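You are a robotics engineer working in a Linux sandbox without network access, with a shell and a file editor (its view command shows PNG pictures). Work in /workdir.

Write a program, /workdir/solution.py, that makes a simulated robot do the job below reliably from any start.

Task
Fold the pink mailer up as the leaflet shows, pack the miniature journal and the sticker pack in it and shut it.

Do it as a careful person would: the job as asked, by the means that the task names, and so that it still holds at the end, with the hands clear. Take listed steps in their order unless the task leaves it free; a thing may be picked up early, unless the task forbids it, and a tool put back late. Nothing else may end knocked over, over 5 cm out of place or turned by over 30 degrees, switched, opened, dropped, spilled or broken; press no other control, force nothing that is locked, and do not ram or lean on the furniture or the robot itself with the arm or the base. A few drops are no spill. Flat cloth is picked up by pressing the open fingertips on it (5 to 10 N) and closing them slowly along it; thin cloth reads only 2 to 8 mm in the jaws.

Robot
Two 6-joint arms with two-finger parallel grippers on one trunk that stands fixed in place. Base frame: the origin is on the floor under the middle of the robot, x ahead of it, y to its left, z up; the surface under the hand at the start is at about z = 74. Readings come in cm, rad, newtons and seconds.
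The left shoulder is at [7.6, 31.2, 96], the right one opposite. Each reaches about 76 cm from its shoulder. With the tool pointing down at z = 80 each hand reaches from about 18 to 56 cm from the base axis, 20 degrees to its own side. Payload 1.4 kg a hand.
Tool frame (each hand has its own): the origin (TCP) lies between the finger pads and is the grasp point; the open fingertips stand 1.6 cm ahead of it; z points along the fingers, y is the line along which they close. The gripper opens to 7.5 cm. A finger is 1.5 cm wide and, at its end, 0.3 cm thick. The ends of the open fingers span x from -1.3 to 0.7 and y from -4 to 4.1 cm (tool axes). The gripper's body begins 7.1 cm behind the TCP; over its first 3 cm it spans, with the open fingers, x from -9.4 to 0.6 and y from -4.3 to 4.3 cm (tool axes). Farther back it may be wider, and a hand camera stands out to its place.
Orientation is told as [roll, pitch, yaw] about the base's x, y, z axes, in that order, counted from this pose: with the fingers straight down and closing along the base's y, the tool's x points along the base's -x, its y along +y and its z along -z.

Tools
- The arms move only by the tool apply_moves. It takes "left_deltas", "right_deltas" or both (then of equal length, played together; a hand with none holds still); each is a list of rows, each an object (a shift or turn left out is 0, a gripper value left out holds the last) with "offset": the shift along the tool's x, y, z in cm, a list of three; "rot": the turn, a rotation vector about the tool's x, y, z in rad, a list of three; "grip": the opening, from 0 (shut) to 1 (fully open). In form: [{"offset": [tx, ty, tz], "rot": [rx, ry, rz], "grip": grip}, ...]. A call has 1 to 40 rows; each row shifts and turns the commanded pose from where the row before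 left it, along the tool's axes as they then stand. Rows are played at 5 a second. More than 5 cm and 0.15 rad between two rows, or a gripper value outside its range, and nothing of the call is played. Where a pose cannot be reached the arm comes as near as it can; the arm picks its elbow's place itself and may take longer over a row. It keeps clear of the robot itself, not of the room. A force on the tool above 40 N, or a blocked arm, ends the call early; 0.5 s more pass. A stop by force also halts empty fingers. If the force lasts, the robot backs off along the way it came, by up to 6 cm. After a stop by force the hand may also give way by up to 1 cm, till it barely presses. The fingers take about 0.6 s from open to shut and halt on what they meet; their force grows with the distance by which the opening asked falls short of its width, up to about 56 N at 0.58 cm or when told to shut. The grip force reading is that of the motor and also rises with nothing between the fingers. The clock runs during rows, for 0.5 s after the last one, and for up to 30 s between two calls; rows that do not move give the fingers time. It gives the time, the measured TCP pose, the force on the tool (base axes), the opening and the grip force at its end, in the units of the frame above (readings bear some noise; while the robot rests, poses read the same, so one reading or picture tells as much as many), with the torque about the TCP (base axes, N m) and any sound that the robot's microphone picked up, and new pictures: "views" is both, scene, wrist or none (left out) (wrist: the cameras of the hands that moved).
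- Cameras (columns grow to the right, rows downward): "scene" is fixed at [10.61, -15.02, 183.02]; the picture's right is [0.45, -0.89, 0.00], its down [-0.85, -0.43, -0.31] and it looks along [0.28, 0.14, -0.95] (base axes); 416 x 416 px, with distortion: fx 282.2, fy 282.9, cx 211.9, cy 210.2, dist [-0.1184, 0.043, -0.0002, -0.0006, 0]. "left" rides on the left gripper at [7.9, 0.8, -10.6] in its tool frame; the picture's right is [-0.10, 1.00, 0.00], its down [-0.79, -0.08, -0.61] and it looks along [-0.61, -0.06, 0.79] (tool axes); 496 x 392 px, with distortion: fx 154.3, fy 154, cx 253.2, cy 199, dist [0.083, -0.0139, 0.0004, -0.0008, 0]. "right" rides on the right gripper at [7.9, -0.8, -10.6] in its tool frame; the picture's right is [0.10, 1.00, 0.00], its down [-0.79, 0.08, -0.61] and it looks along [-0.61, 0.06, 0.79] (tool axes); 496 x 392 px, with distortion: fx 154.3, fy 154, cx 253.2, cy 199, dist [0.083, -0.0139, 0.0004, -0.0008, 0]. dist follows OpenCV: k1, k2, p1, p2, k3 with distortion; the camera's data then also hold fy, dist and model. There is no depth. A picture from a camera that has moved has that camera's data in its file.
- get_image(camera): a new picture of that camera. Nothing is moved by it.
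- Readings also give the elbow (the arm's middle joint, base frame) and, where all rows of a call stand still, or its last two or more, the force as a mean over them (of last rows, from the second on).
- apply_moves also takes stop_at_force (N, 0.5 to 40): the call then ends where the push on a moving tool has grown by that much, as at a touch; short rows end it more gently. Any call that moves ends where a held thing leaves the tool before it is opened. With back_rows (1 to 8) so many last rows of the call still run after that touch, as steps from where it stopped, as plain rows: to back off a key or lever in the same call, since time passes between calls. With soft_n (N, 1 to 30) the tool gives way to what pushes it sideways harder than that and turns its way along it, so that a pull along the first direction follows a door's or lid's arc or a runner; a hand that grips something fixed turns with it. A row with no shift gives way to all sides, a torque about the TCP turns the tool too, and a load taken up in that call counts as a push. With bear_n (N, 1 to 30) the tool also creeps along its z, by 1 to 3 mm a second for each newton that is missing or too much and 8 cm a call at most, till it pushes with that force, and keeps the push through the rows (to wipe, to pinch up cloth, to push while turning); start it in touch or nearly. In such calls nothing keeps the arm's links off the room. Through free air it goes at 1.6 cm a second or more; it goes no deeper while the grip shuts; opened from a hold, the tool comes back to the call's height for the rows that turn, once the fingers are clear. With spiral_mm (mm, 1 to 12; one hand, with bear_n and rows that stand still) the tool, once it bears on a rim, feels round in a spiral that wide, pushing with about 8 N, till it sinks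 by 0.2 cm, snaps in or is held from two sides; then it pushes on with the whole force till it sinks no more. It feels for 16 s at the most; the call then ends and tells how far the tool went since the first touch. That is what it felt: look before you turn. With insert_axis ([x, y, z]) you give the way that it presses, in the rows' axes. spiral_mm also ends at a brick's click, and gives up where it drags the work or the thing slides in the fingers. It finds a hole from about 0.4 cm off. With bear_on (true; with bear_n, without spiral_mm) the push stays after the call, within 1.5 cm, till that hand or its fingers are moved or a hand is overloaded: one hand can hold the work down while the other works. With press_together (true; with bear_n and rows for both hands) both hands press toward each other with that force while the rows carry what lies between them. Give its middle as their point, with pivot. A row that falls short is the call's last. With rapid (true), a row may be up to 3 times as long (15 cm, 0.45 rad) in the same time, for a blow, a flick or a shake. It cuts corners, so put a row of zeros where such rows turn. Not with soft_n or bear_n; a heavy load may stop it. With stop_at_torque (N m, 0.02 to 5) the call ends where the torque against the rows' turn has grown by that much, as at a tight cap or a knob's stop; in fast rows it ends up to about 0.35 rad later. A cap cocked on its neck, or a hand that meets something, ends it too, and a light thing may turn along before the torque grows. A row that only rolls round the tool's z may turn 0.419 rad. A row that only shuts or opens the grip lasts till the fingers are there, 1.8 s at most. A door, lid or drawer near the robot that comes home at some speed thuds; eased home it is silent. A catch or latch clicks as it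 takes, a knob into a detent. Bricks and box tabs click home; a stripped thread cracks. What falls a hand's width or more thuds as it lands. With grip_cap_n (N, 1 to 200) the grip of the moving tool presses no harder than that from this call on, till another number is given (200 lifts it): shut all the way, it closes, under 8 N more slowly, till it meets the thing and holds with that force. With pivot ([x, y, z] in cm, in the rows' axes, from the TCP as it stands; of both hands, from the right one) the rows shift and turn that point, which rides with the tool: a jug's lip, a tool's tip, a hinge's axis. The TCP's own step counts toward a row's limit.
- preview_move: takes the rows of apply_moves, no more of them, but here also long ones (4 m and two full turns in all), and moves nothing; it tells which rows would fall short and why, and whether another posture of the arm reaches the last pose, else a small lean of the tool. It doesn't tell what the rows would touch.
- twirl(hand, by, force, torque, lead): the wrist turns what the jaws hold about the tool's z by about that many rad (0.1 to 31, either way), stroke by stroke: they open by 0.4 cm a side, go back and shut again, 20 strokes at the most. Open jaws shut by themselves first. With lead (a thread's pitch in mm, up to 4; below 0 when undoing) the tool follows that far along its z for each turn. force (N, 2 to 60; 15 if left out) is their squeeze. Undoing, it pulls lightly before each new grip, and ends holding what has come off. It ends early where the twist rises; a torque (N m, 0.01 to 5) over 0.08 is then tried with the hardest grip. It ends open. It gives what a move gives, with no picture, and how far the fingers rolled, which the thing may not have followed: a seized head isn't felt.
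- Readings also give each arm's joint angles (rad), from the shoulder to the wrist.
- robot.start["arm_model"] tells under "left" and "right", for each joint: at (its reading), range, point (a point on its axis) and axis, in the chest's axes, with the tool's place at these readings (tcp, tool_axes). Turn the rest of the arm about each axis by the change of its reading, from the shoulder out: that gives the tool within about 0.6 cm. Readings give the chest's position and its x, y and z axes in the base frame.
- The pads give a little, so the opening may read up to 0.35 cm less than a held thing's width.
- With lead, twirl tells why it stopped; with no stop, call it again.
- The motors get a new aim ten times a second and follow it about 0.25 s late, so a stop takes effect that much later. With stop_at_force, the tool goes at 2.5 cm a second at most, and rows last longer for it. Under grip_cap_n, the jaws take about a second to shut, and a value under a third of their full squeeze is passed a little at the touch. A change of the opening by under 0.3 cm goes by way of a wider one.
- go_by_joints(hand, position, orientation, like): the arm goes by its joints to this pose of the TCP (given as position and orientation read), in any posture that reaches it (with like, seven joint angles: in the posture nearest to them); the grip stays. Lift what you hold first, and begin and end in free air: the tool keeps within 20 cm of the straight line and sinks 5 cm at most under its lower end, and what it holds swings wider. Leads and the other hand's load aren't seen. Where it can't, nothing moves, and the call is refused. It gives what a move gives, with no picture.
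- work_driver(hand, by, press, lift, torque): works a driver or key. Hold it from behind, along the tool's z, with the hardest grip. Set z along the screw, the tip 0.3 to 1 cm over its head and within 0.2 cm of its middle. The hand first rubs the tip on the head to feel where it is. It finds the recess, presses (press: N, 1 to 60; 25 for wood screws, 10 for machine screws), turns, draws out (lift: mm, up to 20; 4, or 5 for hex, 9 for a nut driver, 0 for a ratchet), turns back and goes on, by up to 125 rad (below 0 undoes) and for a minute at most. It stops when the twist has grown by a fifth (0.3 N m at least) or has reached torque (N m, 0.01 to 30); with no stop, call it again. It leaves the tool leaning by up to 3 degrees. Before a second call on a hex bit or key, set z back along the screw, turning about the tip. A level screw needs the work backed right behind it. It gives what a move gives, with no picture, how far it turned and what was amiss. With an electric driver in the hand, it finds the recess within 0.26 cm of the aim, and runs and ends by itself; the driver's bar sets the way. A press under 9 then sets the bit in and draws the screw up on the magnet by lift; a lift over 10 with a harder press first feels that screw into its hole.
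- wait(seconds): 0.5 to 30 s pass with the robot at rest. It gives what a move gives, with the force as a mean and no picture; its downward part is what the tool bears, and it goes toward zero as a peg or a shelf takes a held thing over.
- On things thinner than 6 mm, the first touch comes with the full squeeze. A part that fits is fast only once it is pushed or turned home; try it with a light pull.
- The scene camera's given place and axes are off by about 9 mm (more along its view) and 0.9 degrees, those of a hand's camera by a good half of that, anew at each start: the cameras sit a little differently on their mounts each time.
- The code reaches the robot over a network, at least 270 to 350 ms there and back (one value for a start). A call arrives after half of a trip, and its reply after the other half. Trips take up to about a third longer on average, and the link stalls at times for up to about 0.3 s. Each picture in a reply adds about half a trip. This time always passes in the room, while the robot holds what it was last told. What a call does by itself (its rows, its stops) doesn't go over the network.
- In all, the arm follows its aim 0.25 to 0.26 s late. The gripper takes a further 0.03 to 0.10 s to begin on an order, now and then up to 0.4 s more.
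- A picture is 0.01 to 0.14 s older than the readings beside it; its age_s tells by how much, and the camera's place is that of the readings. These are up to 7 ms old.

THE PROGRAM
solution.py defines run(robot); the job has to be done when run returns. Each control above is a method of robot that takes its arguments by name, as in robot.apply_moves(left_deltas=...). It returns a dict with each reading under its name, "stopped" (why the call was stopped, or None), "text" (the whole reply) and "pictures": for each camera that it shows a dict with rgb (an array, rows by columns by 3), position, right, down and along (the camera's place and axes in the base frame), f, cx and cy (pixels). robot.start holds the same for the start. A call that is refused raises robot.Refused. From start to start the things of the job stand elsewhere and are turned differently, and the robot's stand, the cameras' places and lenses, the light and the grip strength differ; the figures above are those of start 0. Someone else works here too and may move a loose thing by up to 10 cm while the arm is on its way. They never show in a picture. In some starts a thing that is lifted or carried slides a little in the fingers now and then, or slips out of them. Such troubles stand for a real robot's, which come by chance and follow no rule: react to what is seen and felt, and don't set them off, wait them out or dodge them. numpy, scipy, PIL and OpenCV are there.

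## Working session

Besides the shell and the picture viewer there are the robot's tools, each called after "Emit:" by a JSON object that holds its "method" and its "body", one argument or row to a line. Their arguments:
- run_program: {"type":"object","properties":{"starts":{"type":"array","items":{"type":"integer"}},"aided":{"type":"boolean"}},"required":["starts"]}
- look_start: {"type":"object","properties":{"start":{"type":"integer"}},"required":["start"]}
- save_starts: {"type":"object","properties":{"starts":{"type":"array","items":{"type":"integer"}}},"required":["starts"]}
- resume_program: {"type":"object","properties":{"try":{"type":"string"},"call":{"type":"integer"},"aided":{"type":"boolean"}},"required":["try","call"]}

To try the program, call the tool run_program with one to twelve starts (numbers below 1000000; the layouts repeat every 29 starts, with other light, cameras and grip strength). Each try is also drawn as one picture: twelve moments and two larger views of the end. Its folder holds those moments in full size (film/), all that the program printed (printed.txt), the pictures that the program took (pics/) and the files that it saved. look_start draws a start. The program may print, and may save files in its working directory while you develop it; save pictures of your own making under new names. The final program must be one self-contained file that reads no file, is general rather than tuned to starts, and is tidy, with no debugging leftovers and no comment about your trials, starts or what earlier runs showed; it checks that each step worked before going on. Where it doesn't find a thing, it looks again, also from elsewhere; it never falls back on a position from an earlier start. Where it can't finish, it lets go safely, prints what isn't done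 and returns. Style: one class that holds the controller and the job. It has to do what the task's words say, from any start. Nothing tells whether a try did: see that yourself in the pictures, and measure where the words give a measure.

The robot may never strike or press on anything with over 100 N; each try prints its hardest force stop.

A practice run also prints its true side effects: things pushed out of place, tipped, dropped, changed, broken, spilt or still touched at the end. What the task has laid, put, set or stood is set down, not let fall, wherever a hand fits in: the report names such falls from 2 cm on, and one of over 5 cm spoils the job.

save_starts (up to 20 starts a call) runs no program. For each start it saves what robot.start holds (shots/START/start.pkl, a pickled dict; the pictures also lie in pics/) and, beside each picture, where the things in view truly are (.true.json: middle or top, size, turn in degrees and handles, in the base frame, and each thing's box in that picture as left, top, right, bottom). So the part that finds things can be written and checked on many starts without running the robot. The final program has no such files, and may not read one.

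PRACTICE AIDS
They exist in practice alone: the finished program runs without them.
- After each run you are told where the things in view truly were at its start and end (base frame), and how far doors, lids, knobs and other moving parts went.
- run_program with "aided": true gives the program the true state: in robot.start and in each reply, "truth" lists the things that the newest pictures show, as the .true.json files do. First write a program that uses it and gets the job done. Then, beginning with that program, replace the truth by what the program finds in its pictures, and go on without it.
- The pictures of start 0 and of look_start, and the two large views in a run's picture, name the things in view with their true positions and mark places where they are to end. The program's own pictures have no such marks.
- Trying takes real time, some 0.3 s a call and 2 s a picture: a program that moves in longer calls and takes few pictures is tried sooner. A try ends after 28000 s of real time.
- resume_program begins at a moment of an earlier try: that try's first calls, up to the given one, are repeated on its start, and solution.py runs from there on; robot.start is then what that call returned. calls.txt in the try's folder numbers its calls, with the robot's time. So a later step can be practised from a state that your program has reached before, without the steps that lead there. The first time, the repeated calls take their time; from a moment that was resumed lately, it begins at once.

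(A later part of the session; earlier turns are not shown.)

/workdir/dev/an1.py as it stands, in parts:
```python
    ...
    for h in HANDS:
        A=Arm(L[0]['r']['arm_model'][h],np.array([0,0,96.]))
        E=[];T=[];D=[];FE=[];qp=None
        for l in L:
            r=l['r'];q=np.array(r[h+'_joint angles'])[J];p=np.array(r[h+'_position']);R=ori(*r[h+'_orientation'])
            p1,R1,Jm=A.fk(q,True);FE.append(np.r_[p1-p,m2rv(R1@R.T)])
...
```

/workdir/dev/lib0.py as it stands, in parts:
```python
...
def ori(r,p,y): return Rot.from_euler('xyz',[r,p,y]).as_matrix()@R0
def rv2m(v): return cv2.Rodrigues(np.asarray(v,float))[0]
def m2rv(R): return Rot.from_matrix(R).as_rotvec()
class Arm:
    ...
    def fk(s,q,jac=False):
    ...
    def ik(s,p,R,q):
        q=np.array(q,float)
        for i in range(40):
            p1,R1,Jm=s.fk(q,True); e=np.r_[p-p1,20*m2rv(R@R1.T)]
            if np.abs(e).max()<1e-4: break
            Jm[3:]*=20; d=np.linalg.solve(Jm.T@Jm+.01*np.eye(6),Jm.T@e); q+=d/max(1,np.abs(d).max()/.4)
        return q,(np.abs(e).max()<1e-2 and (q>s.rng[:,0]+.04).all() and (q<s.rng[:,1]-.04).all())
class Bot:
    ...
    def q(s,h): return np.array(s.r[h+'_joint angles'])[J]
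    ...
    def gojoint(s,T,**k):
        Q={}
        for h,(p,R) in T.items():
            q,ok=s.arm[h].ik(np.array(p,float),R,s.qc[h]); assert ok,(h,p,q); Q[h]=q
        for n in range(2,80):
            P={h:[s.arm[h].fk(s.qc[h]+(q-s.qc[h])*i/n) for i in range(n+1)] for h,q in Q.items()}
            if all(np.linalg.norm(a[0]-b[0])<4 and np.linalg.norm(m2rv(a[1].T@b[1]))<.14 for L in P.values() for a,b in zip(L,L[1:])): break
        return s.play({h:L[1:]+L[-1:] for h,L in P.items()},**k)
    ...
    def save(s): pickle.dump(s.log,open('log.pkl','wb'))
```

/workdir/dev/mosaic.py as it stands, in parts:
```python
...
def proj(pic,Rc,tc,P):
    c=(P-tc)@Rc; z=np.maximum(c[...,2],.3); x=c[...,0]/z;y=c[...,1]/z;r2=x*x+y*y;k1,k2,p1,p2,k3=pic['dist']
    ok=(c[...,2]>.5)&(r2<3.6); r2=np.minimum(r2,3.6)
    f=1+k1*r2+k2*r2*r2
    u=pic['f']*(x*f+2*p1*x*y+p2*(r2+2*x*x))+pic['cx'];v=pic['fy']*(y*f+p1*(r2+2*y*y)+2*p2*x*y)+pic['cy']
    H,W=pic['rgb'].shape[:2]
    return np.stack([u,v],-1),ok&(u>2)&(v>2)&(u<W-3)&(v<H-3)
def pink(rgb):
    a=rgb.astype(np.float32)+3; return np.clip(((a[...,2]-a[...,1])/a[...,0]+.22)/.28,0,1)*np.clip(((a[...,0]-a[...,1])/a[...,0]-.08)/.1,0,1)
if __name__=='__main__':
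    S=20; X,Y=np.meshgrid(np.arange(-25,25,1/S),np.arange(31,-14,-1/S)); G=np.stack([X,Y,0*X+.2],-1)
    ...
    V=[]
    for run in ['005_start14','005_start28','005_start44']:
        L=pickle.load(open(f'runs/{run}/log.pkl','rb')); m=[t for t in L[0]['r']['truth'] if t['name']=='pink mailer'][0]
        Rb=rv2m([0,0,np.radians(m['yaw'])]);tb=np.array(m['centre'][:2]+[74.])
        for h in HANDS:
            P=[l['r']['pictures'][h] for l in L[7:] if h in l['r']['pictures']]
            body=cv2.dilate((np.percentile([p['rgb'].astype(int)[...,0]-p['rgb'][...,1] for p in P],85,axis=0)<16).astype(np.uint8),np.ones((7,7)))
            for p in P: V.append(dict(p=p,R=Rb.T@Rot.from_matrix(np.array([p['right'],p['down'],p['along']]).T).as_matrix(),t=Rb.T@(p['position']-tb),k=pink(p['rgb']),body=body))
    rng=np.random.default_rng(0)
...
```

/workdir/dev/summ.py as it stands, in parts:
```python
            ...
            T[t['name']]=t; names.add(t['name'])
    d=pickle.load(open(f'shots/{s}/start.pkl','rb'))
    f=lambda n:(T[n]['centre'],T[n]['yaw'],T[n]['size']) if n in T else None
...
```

View /workdir/view/a.png

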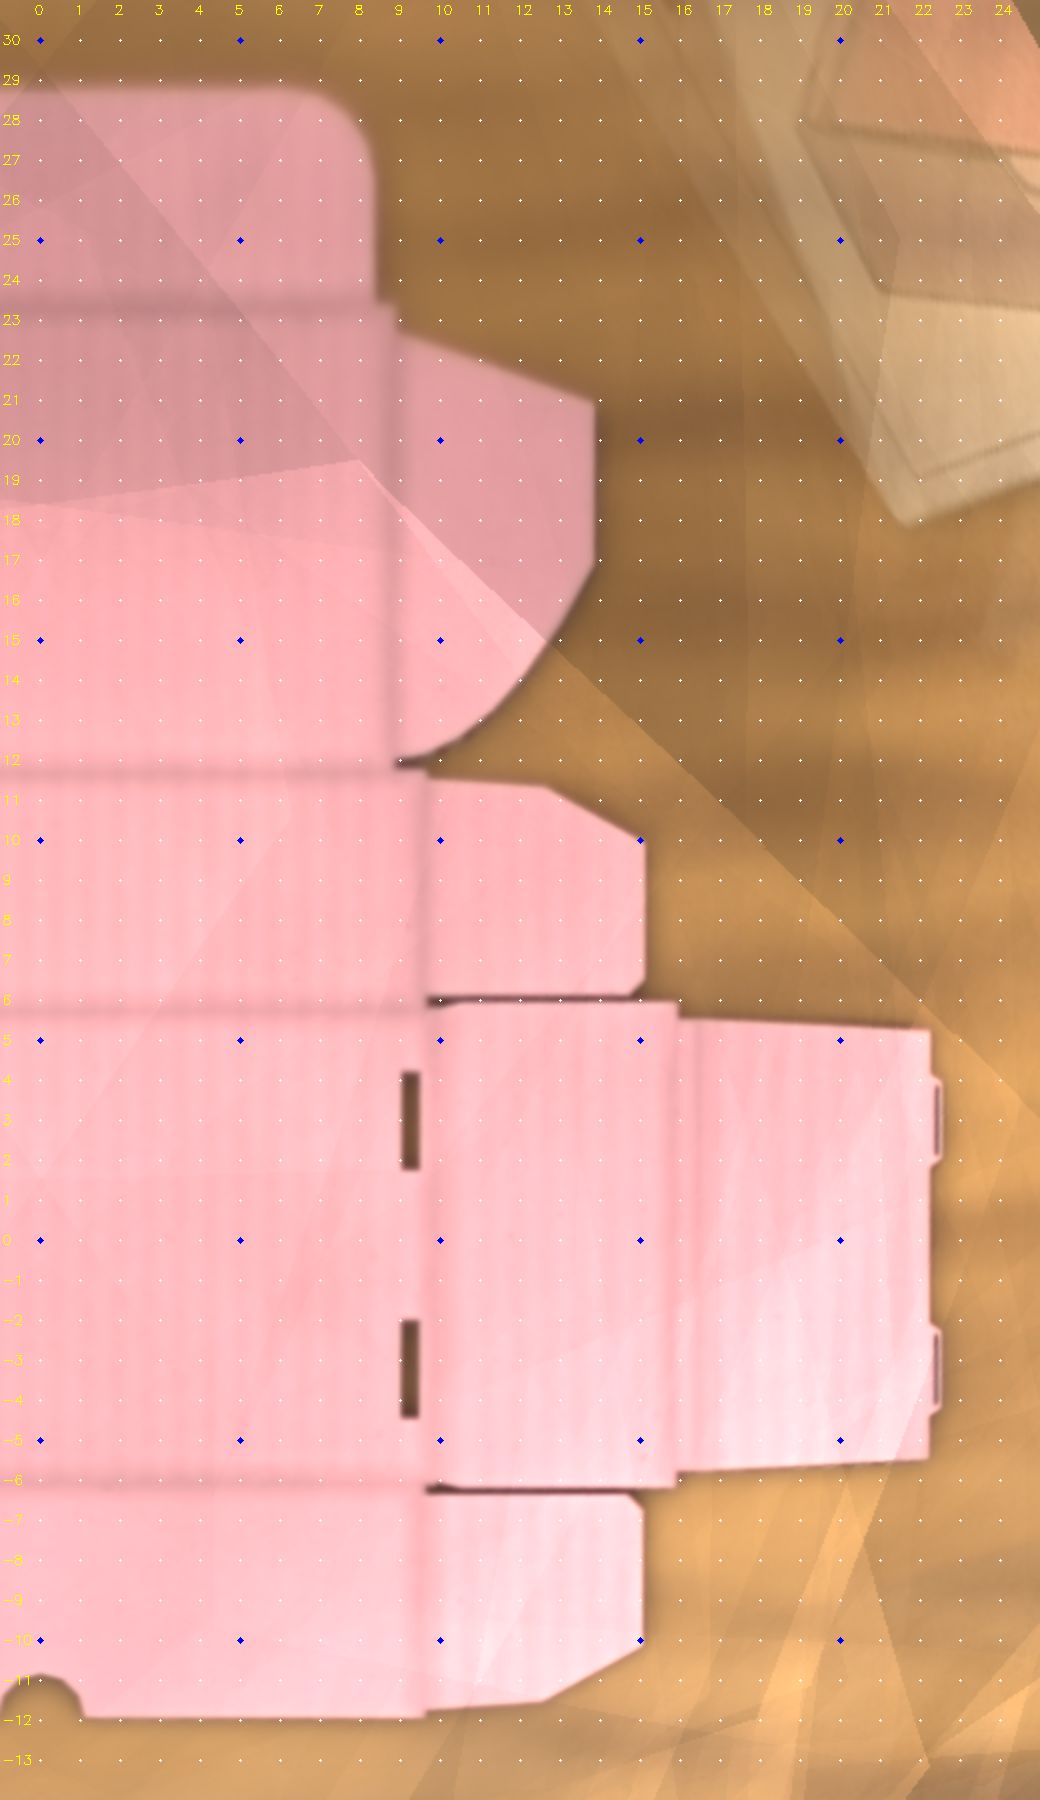

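```bash
cd /workdir; cat > dev/cal1.py <<'E'
import sys; sys.path.insert(0,'dev')
from mosaic import *
segs=[[(1.3,-11.8),(9.4,-11.8)],[(9.8,-11.6),(12.6,-11.4),(15.03,-10.05),(15.03,-6.6)],[(16.4,-5.6),(22.15,-5.33),(22.15,-4.4)],[(22.15,-1.7),(22.15,1.7)],[(22.15,4.4),(22.15,5.33),(16.4,5.6)],[(15.03,6.6),(15.03,10.05),(12.6,11.4),(10.8,11.53)],[(10.5,12.65),(11.5,13.55),(12.6,15.0),(13.8,16.95),(13.8,20.95),(9,22.6)],[(8.33,23.6),(8.33,26.8)],[(6.3,28.8),(0,28.8)]]
P=[];N=[]
for sg in segs:
    for a,b in zip(sg,sg[1:]):
        a=np.array(a);b=np.array(b);l=np.linalg.norm(b-a);n=max(1,int(l/.5))
        for i in range(n):
            p=a+(b-a)*(i+.5)/n;d=(b-a)/l
            for s in (1,-1): P.append([s*p[0],p[1],.15]);N.append([s*d[1],-d[0],0])
P=np.array(P);N=np.array(N);Tn=np.cross([0,0,1],N)
def edges(pic,R,t,rng):
    uv,ok=proj(pic,R,t,P);tg=proj(pic,R,t,P+.05*Tn)[0]-uv;o=proj(pic,R,t,P+.05*N)[0]-uv
    n=np.c_[tg[:,1],-tg[:,0]];n/=np.linalg.norm(n,axis=1)[:,None]+1e-9;n*=np.sign((n*o).sum(1))[:,None]
    s=np.arange(-rng-3,rng+3.01,.5);g=(uv[:,None]+s[None,:,None]*n[:,None]).astype(np.float32)
    c=cv2.remap(pic['rgb'].astype(np.float32),g,None,1,borderMode=cv2.BORDER_REPLICATE);k=pink(c)
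    sc=(k[:,:-12]+k[:,2:-10]+k[:,4:-8]-k[:,8:-4]-k[:,10:-2]-k[:,12:])/3
    i=np.argmax(sc-.2*np.abs(s[6:-6])/rng,1);ar=np.arange(len(i));ok&=sc[ar,i]>.5
    w=c[ar[:,None],i[:,None]+np.arange(13)];ci=w[:,:2].mean(1);co=w[:,-2:].mean(1)
    ok&=(co[:,0]-co[:,2])>.25*co[:,0]
    d=ci-co*((ci*co).sum(1)/((co*co).sum(1)+1))[:,None]
    a=((w-co[:,None])*d[:,None]).sum(2)/(((ci-co)*d).sum(1)[:,None]+1e-6)
    off=s[i]+.5*(a.sum(1)-.5)
    return ok,uv+off[:,None]*n,n
def fit(pic,R,t):
    for rng in (25,15,8,4,3):
        ok,m,n=edges(pic,R,t,rng)
        f=lambda x:((proj(pic,rv2m(x[:3]/20)@R,t+x[3:],P[ok])[0]-m[ok])*n[ok]).sum(1)
        s=least_squares(lambda x:np.r_[f(x),x*.1],np.zeros(6),loss='cauchy',f_scale=rng/6);x=s.x;R=rv2m(x[:3]/20)@R;t=t+x[3:]
    return R,t,ok,m,n,np.median(abs(s.fun))
if __name__=='__main__':
  D={}
  for run in ['005_start14','005_start28','005_start44']:
    L=pickle.load(open(f'runs/{run}/log.pkl','rb')); m=[t for t in L[0]['r']['truth'] if t['name']=='pink mailer'][0]
    Rb=rv2m([0,0,np.radians(m['yaw'])]);tb=np.array(m['centre'][:2]+[74.])
    for h in HANDS:
        A=Arm(L[0]['r']['arm_model'][h],np.array([0,0,96.]));V=[]
        for lp,l in zip(L[6:],L[7:]):
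            r=l['r']
            if h not in r['pictures']: continue
            p=r['pictures'][h];Rc=Rot.from_matrix(np.array([p['right'],p['down'],p['along']]).T).as_matrix()
            R,t,ok,mm,n,e=fit(p,Rb.T@Rc,Rb.T@(p['position']-tb))
            pt=np.array(r[h+'_position']);Rt=ori(*r[h+'_orientation']);q=np.array(r[h+'_joint angles'])[J]
            V.append(dict(pic={k:v for k,v in p.items()},q=A.ik(pt,Rt,q)[0],dq=q-np.array(lp['r'][h+'_joint angles'])[J],P=P[ok],m=mm[ok],n=n[ok],ok=ok,e=e,Rm=Rt.T@Rc,tm=Rt.T@(p['position']-pt),dr=m2rv(Rb@R@Rc.T),dtip=Rb@(t+R@Rc.T@(pt-p['position']))+tb-pt))
        print(run,h,'e',np.array([v['e'] for v in V]).round(2),'\n  dr',np.degrees(np.mean([v['dr'] for v in V],0)),np.degrees(np.std([v['dr'] for v in V],0)),'dtip',np.mean([v['dtip'] for v in V],0),np.std([v['dtip'] for v in V],0),V[0]['tm'],p['f'])
        D[run,h]=(A,Rb,tb,V)
  pickle.dump(D,open('dev/cal1.pkl','wb'))
E
time python3 dev/cal1.py
cat > dev/cal2.py <<'E'
import sys; sys.path.insert(0,'dev')
from cal1 import *
D=pickle.load(open('dev/cal1.pkl','rb'))
def grav(A,q):
    R=np.eye(3);t=np.zeros(3);Ax=[];Pt=[]
    for i in range(6):
        Ax.append(R@A.ax[i]);Pt.append(R@A.pt[i]+t);Ri=rv2m(A.ax[i]*(q[i]-A.at[i]));t=t+R@(A.pt[i]-Ri@A.pt[i]);R=R@Ri
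    hand=R@A.tcp+t+R@A.R@[-4.4,0,-10]
    M=[(1,(Pt[1]+Pt[2])/2,1.47),(2,(Pt[2]+Pt[3])/2,.98),(3,Pt[3]*.3+Pt[4]*.7,.47),(4,Pt[5],.4),(5,hand,.6)]
    return np.array([sum(m*np.cross(c-Pt[j],[0,0,-.0981])@Ax[j] for k,c,m in M if k>=j) for j in range(6)])
for key,(A,Rb,tb,V) in D.items():
    V=[v for v in V if v['e']<.4 and len(v['P'])>60]
    for v in V: v['g']=grav(A,v['q'])
    for mode in (0,1,2):
        sd=np.r_[[.05]*6,[.01]*3,[.5]*3,[.1,.1,.1,.008],np.array([1e-9,1,1,2,2,1e-9])*(.01 if mode>0 else 1e-9),[.01 if mode>1 else 1e-9]*6]
        def res(u):
            x=u*sd;o=[u]
            for v in V:
                p,R=A.fk(v['q']+x[:6]+x[16:22]*v['g']+x[22:28]*np.sign(v['dq']))
                W=v['P'][::3]@(rv2m([0,0,x[15]])@Rb).T+tb+x[12:15]
                o.append(((proj(v['pic'],R@rv2m(x[6:9])@v['Rm'],p+R@(v['tm']+x[9:12]),W)[0]-v['m'][::3])*v['n'][::3]).sum(1))
            return np.concatenate(o)
        s=least_squares(res,np.zeros(len(sd)),loss='soft_l1');x=s.x*sd
        print(key,mode,len(V),'rms',np.sqrt(np.mean(s.fun**2)).round(2),'off',x[:6],'cam',x[6:12],'' if mode<2 else f'\n    box {x[12:16]} sag {x[16:22]} lash {x[22:]}')
E
time python3 dev/cal2.py
```

```text
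005_start14 left e [0.13 0.11 0.1  0.09 0.11 0.1  0.11 0.16 0.15 0.15 0.13 0.15 0.09 0.13 0.11 0.09 0.12 0.11 0.11 0.11 0.12 0.15 0.08 0.1  0.11 0.12 0.15 0.14 0.09 0.11] 
  dr [-1.138 -0.838  0.646] [0.381 0.339 0.398] dtip [-0.109 -0.213  0.063] [0.241 0.24  0.259] [  8.029   0.845 -10.587] 154.3
005_start14 right e [0.12 0.14 0.12 0.15 0.1  0.14 0.13 0.17 0.07 0.15 0.16 0.12 0.12 0.12 0.18 0.15 0.21 0.11 0.13 0.1  0.11 0.13 0.14 0.11 0.15 0.13 0.09 0.13 0.15 0.2 ] 
  dr [-2.981  0.778  1.676] [0.678 0.45  0.337] dtip [ 0.085 -1.125 -0.855] [0.448 0.284 0.301] [  7.933  -0.748 -10.62 ] 154.3
005_start28 left e [0.12 0.07 0.1  0.11 0.14 0.11 0.15 0.12 0.16 0.11 0.09 0.12 0.11 0.1  0.13 0.12 0.13 0.12 0.11 0.1  0.17 0.11 0.11 0.11 0.09 0.11 0.11 0.11 0.13 0.16] 
  dr [ 0.217 -2.959  1.34 ] [1.195 0.473 0.514] dtip [ 0.184 -1.039 -0.886] [0.257 0.319 0.208] [  7.924   0.852 -10.61 ] 154.3
005_start28 right e [0.12 0.13 0.12 0.1  0.15 0.1  0.09 0.14 0.13 0.11 0.12 0.11 0.09 0.12 0.08 0.13 0.07 0.15 0.17 0.12 0.11 0.09 0.13 0.14 0.08 0.12 0.13 0.13 0.16 0.13] 
  dr [ 1.73  -0.756  2.69 ] [0.932 0.886 0.698] dtip [-0.084 -0.046 -0.03 ] [0.247 0.312 0.236] [  7.926  -0.796 -10.646] 154.3
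005_start44 left e [0.13 0.12 0.1  0.12 0.11 0.14 0.1  0.15 0.14 0.12 0.2  0.12 0.16 0.12 0.07 0.12 0.12 0.12 0.11 0.11 0.14 0.08 0.12 0.14 0.11 0.18 0.14 0.11 0.1  0.07] 
  dr [-0.223  1.326  0.404] [0.485 0.312 0.434] dtip [-0.398  0.527  0.241] [0.245 0.252 0.174] [  7.889   0.755 -10.56 ] 154.3
005_start44 right e [0.18 0.12 0.17 0.11 0.16 0.12 0.78 0.1  0.19 0.17 0.13 0.16 0.16 0.16 0.14 0.18 0.13 0.12 0.13 0.15 0.14 0.12 0.13 0.15 0.1  0.15 0.15 0.12 0.16 0.13] 
  dr [-3.261  3.008 -0.388] [1.871 1.758 1.893] dtip [-0.512 -2.456 -0.2  ] [1.898 1.412 0.993] [ 7.441 -0.685 -9.902] 154.3
('005_start14', 'left') 0 30 rms 0.95 off [-0.006  0.002  0.003 -0.027 -0.011  0.009] cam [ 0.001  0.005  0.    -0.258 -0.092 -0.389] 
('005_start14', 'left') 1 30 rms 0.89 off [-0.006 -0.023  0.013 -0.029 -0.012  0.007] cam [-0.     0.005  0.    -0.291 -0.132 -0.032] 
('005_start14', 'left') 2 30 rms 0.66 off [-0.009 -0.021  0.009 -0.03  -0.014  0.005] cam [-0.001  0.006 -0.    -0.329 -0.148  0.065] 
    box [ 0.517 -0.114  0.018  0.001] sag [ 0.     0.001 -0.     0.013  0.02   0.   ] lash [-0.002 -0.001 -0.    -0.001 -0.002 -0.004]
('005_start14', 'right') 0 30 rms 1.25 off [-0.007  0.019  0.007  0.023  0.001 -0.026] cam [ 0.006  0.005 -0.005  0.586  0.075 -0.496] 
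('005_start14', 'right') 1 30 rms 1.19 off [-0.008 -0.001  0.022  0.026  0.003 -0.025] cam [ 0.004  0.006 -0.005  0.548  0.033 -0.136] 
('005_start14', 'right') 2 30 rms 0.98 off [-0.011  0.004  0.012  0.026  0.002 -0.026] cam [ 0.005  0.006 -0.005  0.532  0.022 -0.207] 
    box [-0.516 -0.13   0.082 -0.015] sag [-0.     0.001 -0.003  0.011  0.008 -0.   ] lash [-0.002 -0.003 -0.002 -0.001 -0.003 -0.004]
('005_start28', 'left') 0 30 rms 2.01 off [ 0.018  0.004 -0.005 -0.037  0.035  0.022] cam [-0.009 -0.01   0.002 -0.08  -0.245  0.645] 
('005_start28', 'left') 1 30 rms 1.83 off [ 0.011  0.073 -0.024 -0.047  0.038  0.023] cam [-0.007 -0.012  0.001  0.053 -0.173  1.219] 
('005_start28', 'left') 2 30 rms 1.45 off [ 0.011  0.031 -0.003 -0.044  0.035  0.018] cam [-0.005 -0.009  0.    -0.02  -0.134  1.326] 
    box [ 1.295 -0.079 -0.321 -0.002] sag [ 0.    -0.001 -0.004  0.01   0.009 -0.   ] lash [-0.001 -0.001 -0.001 -0.004 -0.004 -0.008]
('005_start28', 'right') 0 30 rms 1.67 off [-0.008  0.002  0.014 -0.037 -0.044 -0.038] cam [ 0.002 -0.003  0.     0.144 -0.181 -0.593] 
('005_start28', 'right') 1 30 rms 1.58 off [-0.006  0.004  0.027 -0.036 -0.044 -0.041] cam [-0.    -0.002  0.001  0.158 -0.194  0.037] 
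('005_start28', 'right') 2 30 rms 1.25 off [-0.006 -0.011  0.017 -0.031 -0.045 -0.041] cam [ 0.001  0.002  0.001  0.064 -0.208  0.201] 
    box [ 0.497  0.634 -0.03  -0.005] sag [ 0.     0.001 -0.004  0.015  0.023  0.   ] lash [-0.002 -0.    -0.001 -0.005 -0.003 -0.007]
('005_start44', 'left') 0 30 rms 0.97 off [-0.009  0.002 -0.003  0.021 -0.013  0.015] cam [ 0.001  0.004 -0.001  0.341  0.176 -0.951] 
('005_start44', 'left') 1 30 rms 0.92 off [-0.01  -0.007 -0.002  0.016 -0.014  0.013] cam [ 0.     0.004 -0.     0.336  0.163 -0.46 ] 
('005_start44', 'left') 2 30 rms 0.67 off [-0.012 -0.016  0.001  0.016 -0.016  0.011] cam [-0.001  0.007 -0.001  0.222  0.126 -0.411] 
    box [-0.13   0.017  0.133  0.014] sag [ 0.     0.001 -0.     0.013  0.022 -0.   ] lash [-0.002 -0.002 -0.001 -0.001 -0.002 -0.004]
('005_start44', 'right') 0 29 rms 1.19 off [-0.015  0.019  0.011  0.044 -0.006  0.016] cam [ 0.006 -0.     0.     1.922  0.148 -1.881] 
('005_start44', 'right') 1 29 rms 1.16 off [-0.015  0.006  0.018  0.042 -0.007  0.016] cam [ 0.006  0.     0.     1.897  0.134 -1.52 ] 
('005_start44', 'right') 2 29 rms 0.9 off [-0.018 -0.007  0.018  0.047 -0.006  0.014] cam [ 0.005  0.001 -0.001  1.826  0.116 -1.5  ] 
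    box [-1.029 -0.128  0.232 -0.016] sag [ 0.     0.001 -0.002  0.008  0.017  0.   ] lash [-0.002 -0.002  0.    -0.    -0.002 -0.003]
real	0m6.637s
user	0m6.469s
sys	0m0.340s

real	0m39.182s
user	1m2.907s
sys	0m0.144s
```

```bash
cd /workdir; python3 - <<'E'
import sys; sys.path.insert(0,'dev')
from cal1 import *
D=pickle.load(open('dev/cal1.pkl','rb'))
for k,(A,Rb,tb,V) in D.items():
    tm=np.array([v['tm'] for v in V]);print(k,np.median(tm,0),np.linalg.norm(tm-np.median(tm,0),axis=1).round(2)); print(np.median([v['Rm'] for v in V],0).ravel(),V[0]['pic']['cx'],V[0]['pic']['dist'])
E
sed -i "s/^    for v in V: v\['g'\]=grav(A,v\['q'\])/    Rm=Rot.from_matrix(np.median([v['Rm'] for v in V],0)).as_matrix();tm=np.median([v['tm'] for v in V],0)\n    V=[v for v in V if np.linalg.norm(v['tm']-tm)<.2]\n    for v in V:\n        p,R=A.fk(v['q']);R2=R@v['Rm']@Rm.T;v['q']=A.ik(p+R@v['tm']-R2@tm,R2,v['q'])[0];v['Rm']=Rm;v['tm']=tm;v['g']=grav(A,v['q'])/; s/for mode in (0,1,2)/for mode in (2,)/" dev/cal2.py; python3 dev/cal2.py
```

```text
('005_start14', 'left') [  8.024   0.748 -10.594] [0.1  0.09 0.05 0.05 0.01 0.05 0.06 0.11 0.15 0.05 0.05 0.09 0.1  0.1  0.06 0.13 0.12 0.14 0.11 0.08 0.1  0.07 0.03 0.1  0.04 0.1  0.04 0.14 0.11 0.03]
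[-0.097 -0.787 -0.609  0.995 -0.078 -0.058 -0.002 -0.612  0.791] 253.2 [ 0.083 -0.014  0.    -0.001  0.   ]
('005_start14', 'right') [  7.923  -0.803 -10.615] [0.06 0.03 0.02 0.06 0.07 0.07 0.05 0.03 0.07 0.03 0.04 0.06 0.03 0.04 0.03 0.01 0.05 0.07 0.04 0.05 0.06 0.06 0.03 0.08 0.04 0.05 0.02 0.05 0.06 0.02]
[ 0.099 -0.786 -0.61   0.995  0.077  0.061 -0.001 -0.613  0.79 ] 253.2 [ 0.083 -0.014  0.    -0.001  0.   ]
('005_start28', 'left') [  7.988   0.829 -10.604] [0.07 0.04 0.03 0.06 0.05 0.06 0.07 0.05 0.08 0.05 0.05 0.07 0.08 0.07 0.02 0.09 0.02 0.07 0.04 0.06 0.05 0.07 0.08 0.04 0.07 0.03 0.02 0.06 0.08 0.07]
[-0.098 -0.787 -0.61   0.995 -0.078 -0.059 -0.001 -0.613  0.79 ] 253.2 [ 0.083 -0.014  0.    -0.001  0.   ]
('005_start28', 'right') [  7.956  -0.811 -10.64 ] [0.03 0.05 0.04 0.05 0.06 0.04 0.04 0.03 0.01 0.01 0.02 0.03 0.04 0.06 0.03 0.02 0.01 0.05 0.04 0.07 0.02 0.05 0.02 0.05 0.04 0.07 0.05 0.02 0.04 0.02]
[ 0.098 -0.787 -0.61   0.995  0.077  0.059  0.001 -0.613  0.79 ] 253.2 [ 0.083 -0.014  0.    -0.001  0.   ]
('005_start44', 'left') [  7.916   0.804 -10.562] [0.06 0.07 0.07 0.06 0.05 0.03 0.04 0.05 0.05 0.09 0.04 0.04 0.08 0.03 0.06 0.06 0.03 0.03 0.06 0.09 0.04 0.03 0.04 0.02 0.07 0.04 0.04 0.04 0.04 0.1 ]
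[-0.099 -0.787 -0.609  0.995 -0.078 -0.06  -0.    -0.612  0.791] 253.2 [ 0.083 -0.014  0.    -0.001  0.   ]
('005_start44', 'right') [ 7.406 -0.697 -9.897] [0.04 0.04 0.07 0.05 0.05 0.03 0.02 0.03 0.05 0.02 0.04 0.05 0.03 0.03 0.03 0.04 0.01 0.04 0.07 0.07 0.03 0.04 0.05 0.03 0.06 0.04 0.04 0.02 0.02 0.02]
[ 0.096 -0.787 -0.61   0.995  0.077  0.059  0.001 -0.613  0.79 ] 253.2 [ 0.083 -0.014  0.    -0.001  0.   ]
('005_start14', 'left') 2 30 rms 0.66 off [-0.009 -0.021  0.009 -0.03  -0.014  0.005] cam [-0.001  0.006  0.    -0.328 -0.142  0.063] 
    box [ 0.514 -0.113  0.019  0.001] sag [-0.     0.001 -0.     0.013  0.02  -0.   ] lash [-0.002 -0.001 -0.    -0.001 -0.002 -0.004]
('005_start14', 'right') 2 30 rms 0.98 off [-0.011  0.004  0.012  0.026  0.002 -0.03 ] cam [ 0.005  0.006 -0.001  0.536  0.063 -0.206] 
    box [-0.517 -0.13   0.081 -0.015] sag [-0.     0.001 -0.003  0.011  0.008  0.   ] lash [-0.002 -0.003 -0.002 -0.001 -0.003 -0.004]
('005_start28', 'left') 2 30 rms 1.45 off [ 0.011  0.031 -0.003 -0.044  0.035  0.018] cam [-0.005 -0.009 -0.    -0.017 -0.135  1.33 ] 
    box [ 1.299 -0.078 -0.322 -0.002] sag [-0.    -0.001 -0.004  0.01   0.01  -0.   ] lash [-0.001 -0.001 -0.001 -0.004 -0.004 -0.008]
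('005_start28', 'right') 2 30 rms 1.25 off [-0.006 -0.011  0.017 -0.031 -0.046 -0.04 ] cam [ 0.001  0.002 -0.     0.062 -0.225  0.199] 
    box [ 0.501  0.635 -0.03  -0.005] sag [-0.     0.001 -0.004  0.015  0.023 -0.   ] lash [-0.002 -0.    -0.001 -0.005 -0.003 -0.007]
('005_start44', 'left') 2 30 rms 0.67 off [-0.012 -0.016  0.001  0.016 -0.016  0.011] cam [-0.001  0.007 -0.001  0.222  0.122 -0.413] 
    box [-0.132  0.017  0.136  0.014] sag [ 0.     0.001 -0.     0.013  0.022  0.   ] lash [-0.002 -0.002 -0.001 -0.001 -0.002 -0.004]
('005_start44', 'right') 2 29 rms 0.9 off [-0.018 -0.007  0.018  0.047 -0.006  0.014] cam [ 0.006  0.001 -0.     1.827  0.13  -1.495] 
    box [-1.027 -0.128  0.221 -0.016] sag [ 0.     0.001 -0.002  0.008  0.017 -0.   ] lash [-0.002 -0.002  0.    -0.    -0.002 -0.003]
```

```bash
cd /workdir; cat > solution.py <<'E'
import sys; sys.path.insert(0,'/workdir/dev')
from lib0 import *
def run(robot):
    b=Bot(robot); A=np.array
    try:
        b.gojoint({'left':(A([40,6,84.]),ori(0,0,0)),'right':(A([42,-8,100.]),ori(0,-1.2,1.57))},views='wrist',grip=1)
        for g in (0,1):
          for yaw in (0,.8,1.57,-.8,-1.57,-2.4):
            R=ori(0,0,yaw); p=A([43,6,84.])+R@[3,0,0]
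            if b.arm['left'].ik(p,R,b.qc['left'])[1]:
                b.gojoint({'left':(p,R)},grip=g); b.log[-1]['pic']=robot.get_image(camera='right')
          b.gojoint({'left':(A([40,2,90.]),ori(0,-1.57,-1.57))},grip=g); b.log[-1]['pic']=robot.get_image(camera='right')
    finally: b.save()
E
```

```text
(no output)
```

Emit:
{"method": "run_program", "body": {
  "starts": [14]
}}

```text
start 14: the program ran to its end; ended at 49 s after 25 calls; force stops 0; side effects: none; picture: runs/006_start14/film.png
truly, at the start (base frame, cm): pink mailer middle [37.7, 7.0, 74.1], turned -105.0 degrees; miniature journal middle [35.8, 38.8, 74.9], turned 61.0 degrees; pink mailer inside top [38.1, 6.9, 74.3], turned -105.0 degrees; sticker pack middle [45.1, -34.1, 74.8], turned -111.0 degrees; pink mailer left inner wall middle [42.9, 25.6, 74.1], turned to 0.0 degrees (shut 90.0, open 0.0); leaflet middle [72.3, -34.8, 87.3], turned -101.0 degrees; pink mailer left front ear middle [32.5, 21.0, 74.1], turned to -0.0 degrees (shut 90.0, open 0.0); pink mailer left wall top middle [42.0, 22.5, 74.1], turned to 0.0 degrees (shut 90.0, open 0.0); pink mailer right inner wall middle [32.6, -11.6, 74.1], turned to 0.0 degrees (shut 90.0, open 0.0); pink mailer left outer wall middle [41.1, 19.3, 74.1], turned to -0.0 degrees (shut 90.0, open 0.0)
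truly, at the end (base frame, cm): pink mailer middle [37.7, 7.0, 74.1], turned -105.0 degrees; miniature journal middle [35.8, 38.8, 74.9], turned 61.0 degrees; pink mailer inside top [38.1, 6.9, 74.3], turned -105.0 degrees; sticker pack middle [45.1, -34.1, 74.8], turned -111.0 degrees; pink mailer back wall middle [46.3, 4.6, 74.1], turned to -0.0 degrees (shut 90.0, open 0.0); pink mailer right outer wall middle [34.3, -5.4, 74.1], turned to -0.0 degrees (shut 90.0, open 0.0); pink mailer right back ear middle [42.9, -7.0, 74.1], turned to 0.0 degrees (shut 90.0, open 0.0); pink mailer right wall top middle [33.5, -8.5, 74.1], turned to 0.0 degrees (shut 90.0, open 0.0); pink mailer front wall middle [29.2, 9.3, 74.1], turned to 0.0 degrees (shut 90.0, open 0.0); pink mailer right front ear middle [26.1, -2.4, 74.1], turned to -0.0 degrees (shut 90.0, open 0.0); pink mailer lid middle [54.6, 2.3, 74.1], turned to -0.0 degrees (shut 90.0, open 0.0); pink mailer right inner wall middle [32.6, -11.6, 74.1], turned to 0.0 degrees (shut 90.0, open 0.0); pink mailer right lid wing middle [51.9, -8.2, 74.1], turned to 0.0 degrees (shut 90.0, open 0.0); pink mailer left outer wall middle [41.1, 19.3, 74.1], turned to -0.0 degrees (shut 90.0, open 0.0); pink mailer left back ear middle [49.4, 16.3, 74.1], turned to 0.0 degrees (shut 90.0, open 0.0); pink mailer left front ear middle [32.5, 21.0, 74.1], turned to -0.0 degrees (shut 90.0, open 0.0)
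truly, parts that move: pink mailer left inner wall turns from 90 (shut) to 0 (open) degrees: 0 at the start, 0 to 0 on the way, 0 at the end; pink mailer left front ear turns from 90 (shut) to 0 (open) degrees: -0 at the start, -0 to -0 on the way, -0 at the end; pink mailer left wall top turns from 90 (shut) to 0 (open) degrees: 0 at the start, 0 to 0 on the way, 0 at the end; pink mailer right inner wall turns from 90 (shut) to 0 (open) degrees: 0 at the start, 0 to 0 on the way, 0 at the end; pink mailer left outer wall turns from 90 (shut) to 0 (open) degrees: -0 at the start, -0 to -0 on the way, -0 at the end; pink mailer back wall turns from 90 (shut) to 0 (open) degrees: -0 at the start, -0 to -0 on the way, -0 at the end; pink mailer front wall turns from 90 (shut) to 0 (open) degrees: 0 at the start, 0 to 0 on the way, 0 at the end; pink mailer right outer wall turns from 90 (shut) to 0 (open) degrees: -0 at the start, -0 to -0 on the way, -0 at the end
```

```bash
cd /workdir; R=$(ls -d runs/*|tail -1); cat $R/log.txt; python3 - $R <<'E'
import sys,glob,cv2,numpy as np
fs=sorted(glob.glob(sys.argv[1]+'/pics/*_right.png'))[2:]
ims=[cv2.resize((255*(cv2.imread(f)[::-1,::-1][180:392,110:370]/255)**.5).astype(np.uint8),None,fx=1.8,fy=1.8,interpolation=cv2.INTER_CUBIC) for f in fs]
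ims+=[0*ims[0]]*(-len(ims)%4)
cv2.imwrite('view/a.png',np.vstack([np.hstack(ims[i:i+4]) for i in range(0,len(ims),4)]))
E
```

```text
(no output)
```

View /workdir/view/a.png

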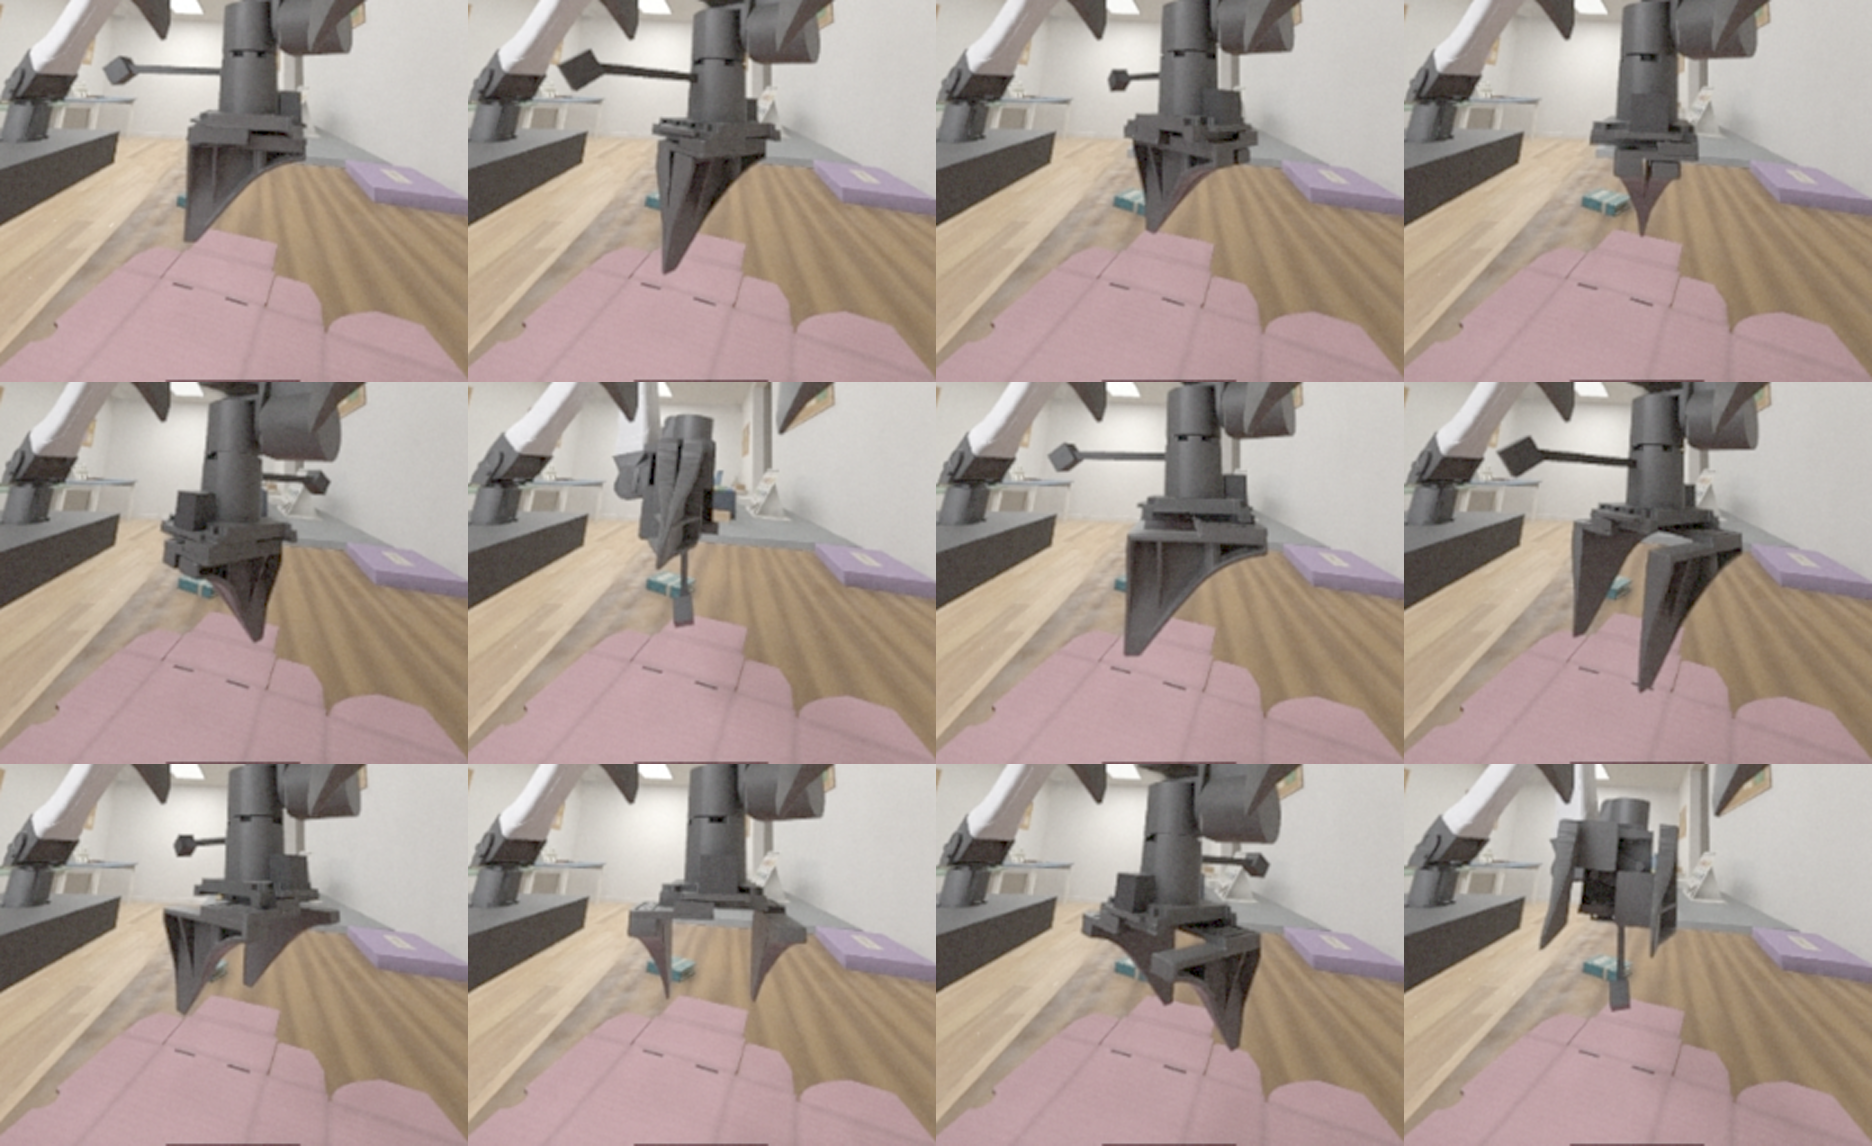

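```bash
cd /workdir; python3 - <<'E'
import sys; sys.path.insert(0,'dev')
from cal1 import *
L=pickle.load(open('runs/006_start14/log.pkl','rb')); L=[l for l in L if 'pic' in l]
out=[]
for i,ax in ((0,0),(3,1),(9,1)):
    r=L[i]['r'];p=L[i]['pic']['pictures']['right'];Rc=np.array([p['right'],p['down'],p['along']]).T
    pt=np.array(r['left_position']);Rt=ori(*r['left_orientation']);S=24
    a,z=np.meshgrid(np.arange(-16,12,1/S) if ax==0 else np.arange(-8,8,1/S),np.arange(-22,4,1/S))
    G=np.stack([a,0*a,z],-1) if ax==0 else np.stack([0*a-1,a,z],-1)
    uv,_=proj(p,rv2m(np.radians([-3,.8,1.7]))@Rc,p['position']+[0,-.9,-.3],G@Rt.T+pt)
    im=cv2.remap((255*(p['rgb']/255)**.5).astype(np.uint8),uv.astype(np.float32),None,2)[...,::-1].copy()
    for x in range(im.shape[1]//S):
        for y in range(26): cv2.circle(im,(x*S,y*S),1,(0,0,255),-1)
        if x%2==0: cv2.putText(im,str(int(a[0,0])+x),(x*S-6,12),0,.4,(0,255,255))
    for y in range(0,26,2): cv2.putText(im,str(y-22),(0,y*S+4),0,.4,(0,255,255))
    out.append(im)
cv2.imwrite('view/a.png',np.hstack(out))
for h in HANDS:
  for s in range(0,40,3):
    d=pickle.load(open(f'shots/{s}/start.pkl','rb'));p=d['pictures'][h];Rt=ori(*d[h+'_orientation'])
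    print(h,s,(Rt.T@(p['position']-d[h+'_position'])).round(1),(Rt.T@p['along']).round(2),p['f'],p['cx'],p['rgb'].shape[0],end=' | ' if s%2==0 else '\n')
E
```

```text
left 0 [  8.    0.7 -10.6] [-0.61 -0.06  0.79] 154.3 253.2 392 | left 3 [  7.9   0.7 -10.6] [-0.61 -0.06  0.79] 154.3 253.2 392
left 6 [  7.9   0.7 -10.6] [-0.61 -0.06  0.79] 154.3 253.2 392 | left 9 [  7.9   0.7 -10.6] [-0.61 -0.06  0.79] 154.3 253.2 392
left 12 [  7.9   0.7 -10.6] [-0.61 -0.06  0.79] 154.3 253.2 392 | left 15 [  7.9   0.9 -10.6] [-0.61 -0.06  0.79] 154.3 253.2 392
left 18 [  7.9   0.8 -10.6] [-0.61 -0.06  0.79] 154.3 253.2 392 | left 21 [  8.    0.8 -10.6] [-0.61 -0.06  0.79] 154.3 253.2 392
left 24 [  8.    0.7 -10.5] [-0.61 -0.06  0.79] 154.3 253.2 392 | left 27 [  8.    0.7 -10.6] [-0.61 -0.06  0.79] 154.3 253.2 392
left 30 [  7.8   0.7 -10.5] [-0.61 -0.06  0.79] 154.3 253.2 392 | left 33 [  7.8   0.8 -10.5] [-0.61 -0.06  0.79] 154.3 253.2 392
left 36 [  8.    0.9 -10.6] [-0.61 -0.06  0.79] 154.3 253.2 392 | left 39 [  7.9   0.7 -10.6] [-0.61 -0.06  0.79] 154.3 253.2 392
right 0 [  7.9  -0.7 -10.6] [-0.61  0.06  0.79] 154.3 253.2 392 | right 3 [  8.   -0.8 -10.6] [-0.61  0.06  0.79] 154.3 253.2 392
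right 6 [  8.   -0.8 -10.7] [-0.61  0.06  0.79] 154.3 253.2 392 | right 9 [  8.   -0.8 -10.6] [-0.61  0.06  0.79] 154.3 253.2 392
right 12 [  8.   -0.8 -10.6] [-0.61  0.06  0.79] 154.3 253.2 392 | right 15 [  7.9  -0.8 -10.7] [-0.61  0.06  0.79] 154.3 253.2 392
right 18 [  8.   -0.8 -10.6] [-0.61  0.06  0.79] 154.3 253.2 392 | right 21 [  7.9  -0.8 -10.6] [-0.61  0.06  0.79] 154.3 253.2 392
right 24 [  8.   -0.7 -10.6] [-0.61  0.06  0.79] 154.3 253.2 392 | right 27 [  7.9  -0.8 -10.7] [-0.61  0.06  0.79] 154.3 253.2 392
right 30 [  8.   -0.8 -10.6] [-0.61  0.06  0.79] 154.3 253.2 392 | right 33 [  8.   -0.8 -10.6] [-0.61  0.06  0.79] 154.3 253.2 392
right 36 [  7.9  -0.9 -10.6] [-0.61  0.06  0.79] 154.3 253.2 392 | right 39 [  8.   -0.8 -10.6] [-0.61  0.06  0.79] 154.3 253.2 392
```

View /workdir/view/a.png

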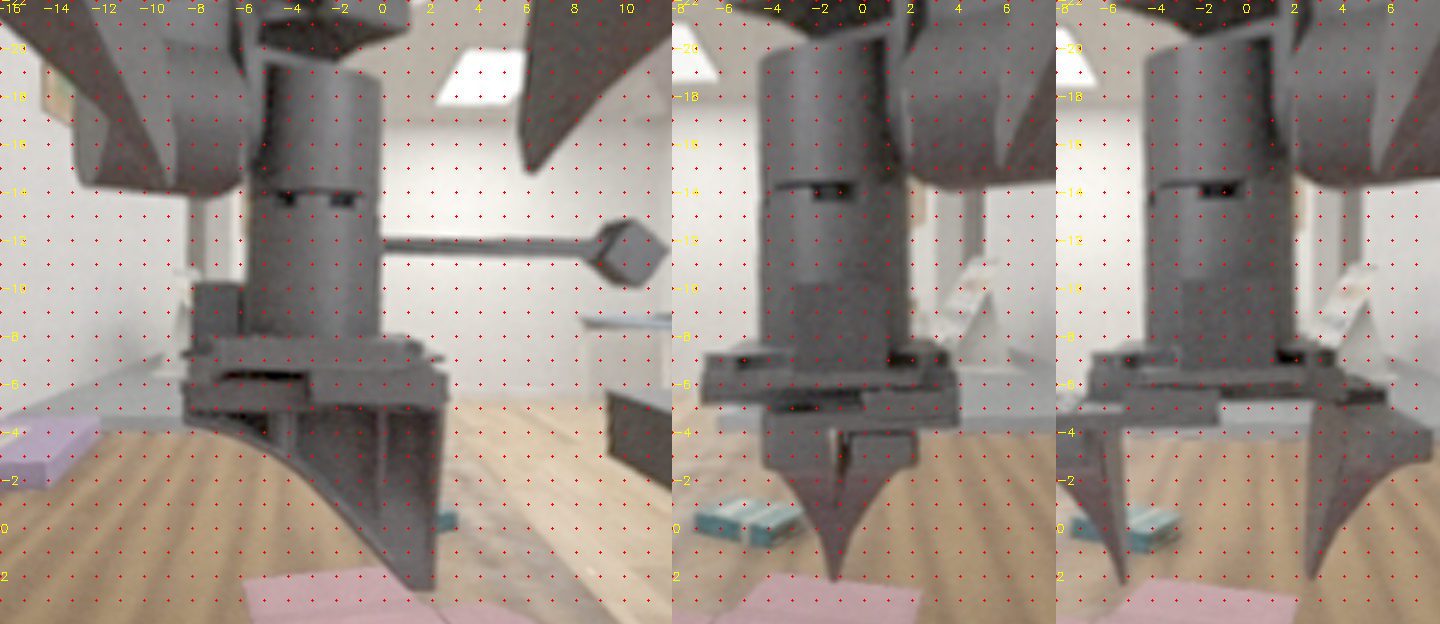

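```bash
cd /workdir; cat > dev/fing.py <<'E'
import sys; sys.path.insert(0,'dev')
from cal1 import *
S=30; y,z=np.meshgrid(np.arange(-8,8,1/S),np.arange(-8,3,1/S)); G=np.stack([0*y+.65,y,z],-1)
def mount(h):
    s=1 if h=='left' else -1
    return Rot.from_matrix(np.array([[-.098*s,-.787,-.61],[.995,-.078*s,-.06*s],[0,-.613,.79]])).as_matrix(),np.array([7.94,.79*s,-10.6])
def rect(p,h): return cv2.remap(p['rgb'],proj(p,*mount(h),G)[0].astype(np.float32),None,2)
rows=[]
for h in HANDS:
    ims=[rect(pickle.load(open(f'shots/{s}/start.pkl','rb'))['pictures'][h],h) for s in range(40)]
    o=[np.median(ims,0)]
    for run in ['005_start14','005_start28','005_start44']:
        L=pickle.load(open(f'runs/{run}/log.pkl','rb')); o.append(np.mean([rect(l['r']['pictures'][h],h) for l in L[7:] if h in l['r']['pictures']],0)[:,120:-120])
        print([l['r'][h+'_width'] for l in L[:8]])
    for im in o:
        im[:]=255*(im/255)**.6
        for a in range(0,im.shape[1],S):
            for b in range(0,im.shape[0],S): cv2.circle(im,(a,b),1,(255,0,0) if b!=8*S and a!=im.shape[1]//2 else (0,255,0),-1)
    rows.append(np.hstack(o))
cv2.imwrite('view/a.png',np.vstack(rows)[...,::-1].astype(np.uint8))
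E
sed -i 's/\[:,120:-120\])/[:,120:-120].copy())/' dev/fing.py; python3 dev/fing.py
```

```text
[7.5, 7.5, 0.0, 1.9, 3.7, 5.6, 7.5, 0.0]
[7.51, 7.51, 0.0, 1.9, 3.71, 5.61, 7.51, 0.0]
[7.51, 7.51, 0.0, 1.9, 3.71, 5.61, 7.51, 0.0]
[7.5, 7.5, 0.0, 1.9, 3.7, 5.6, 7.5, 7.5]
[7.51, 7.51, 0.0, 1.9, 3.71, 5.61, 7.51, 7.51]
[7.51, 7.51, 0.0, 1.9, 3.71, 5.61, 7.51, 7.51]
```

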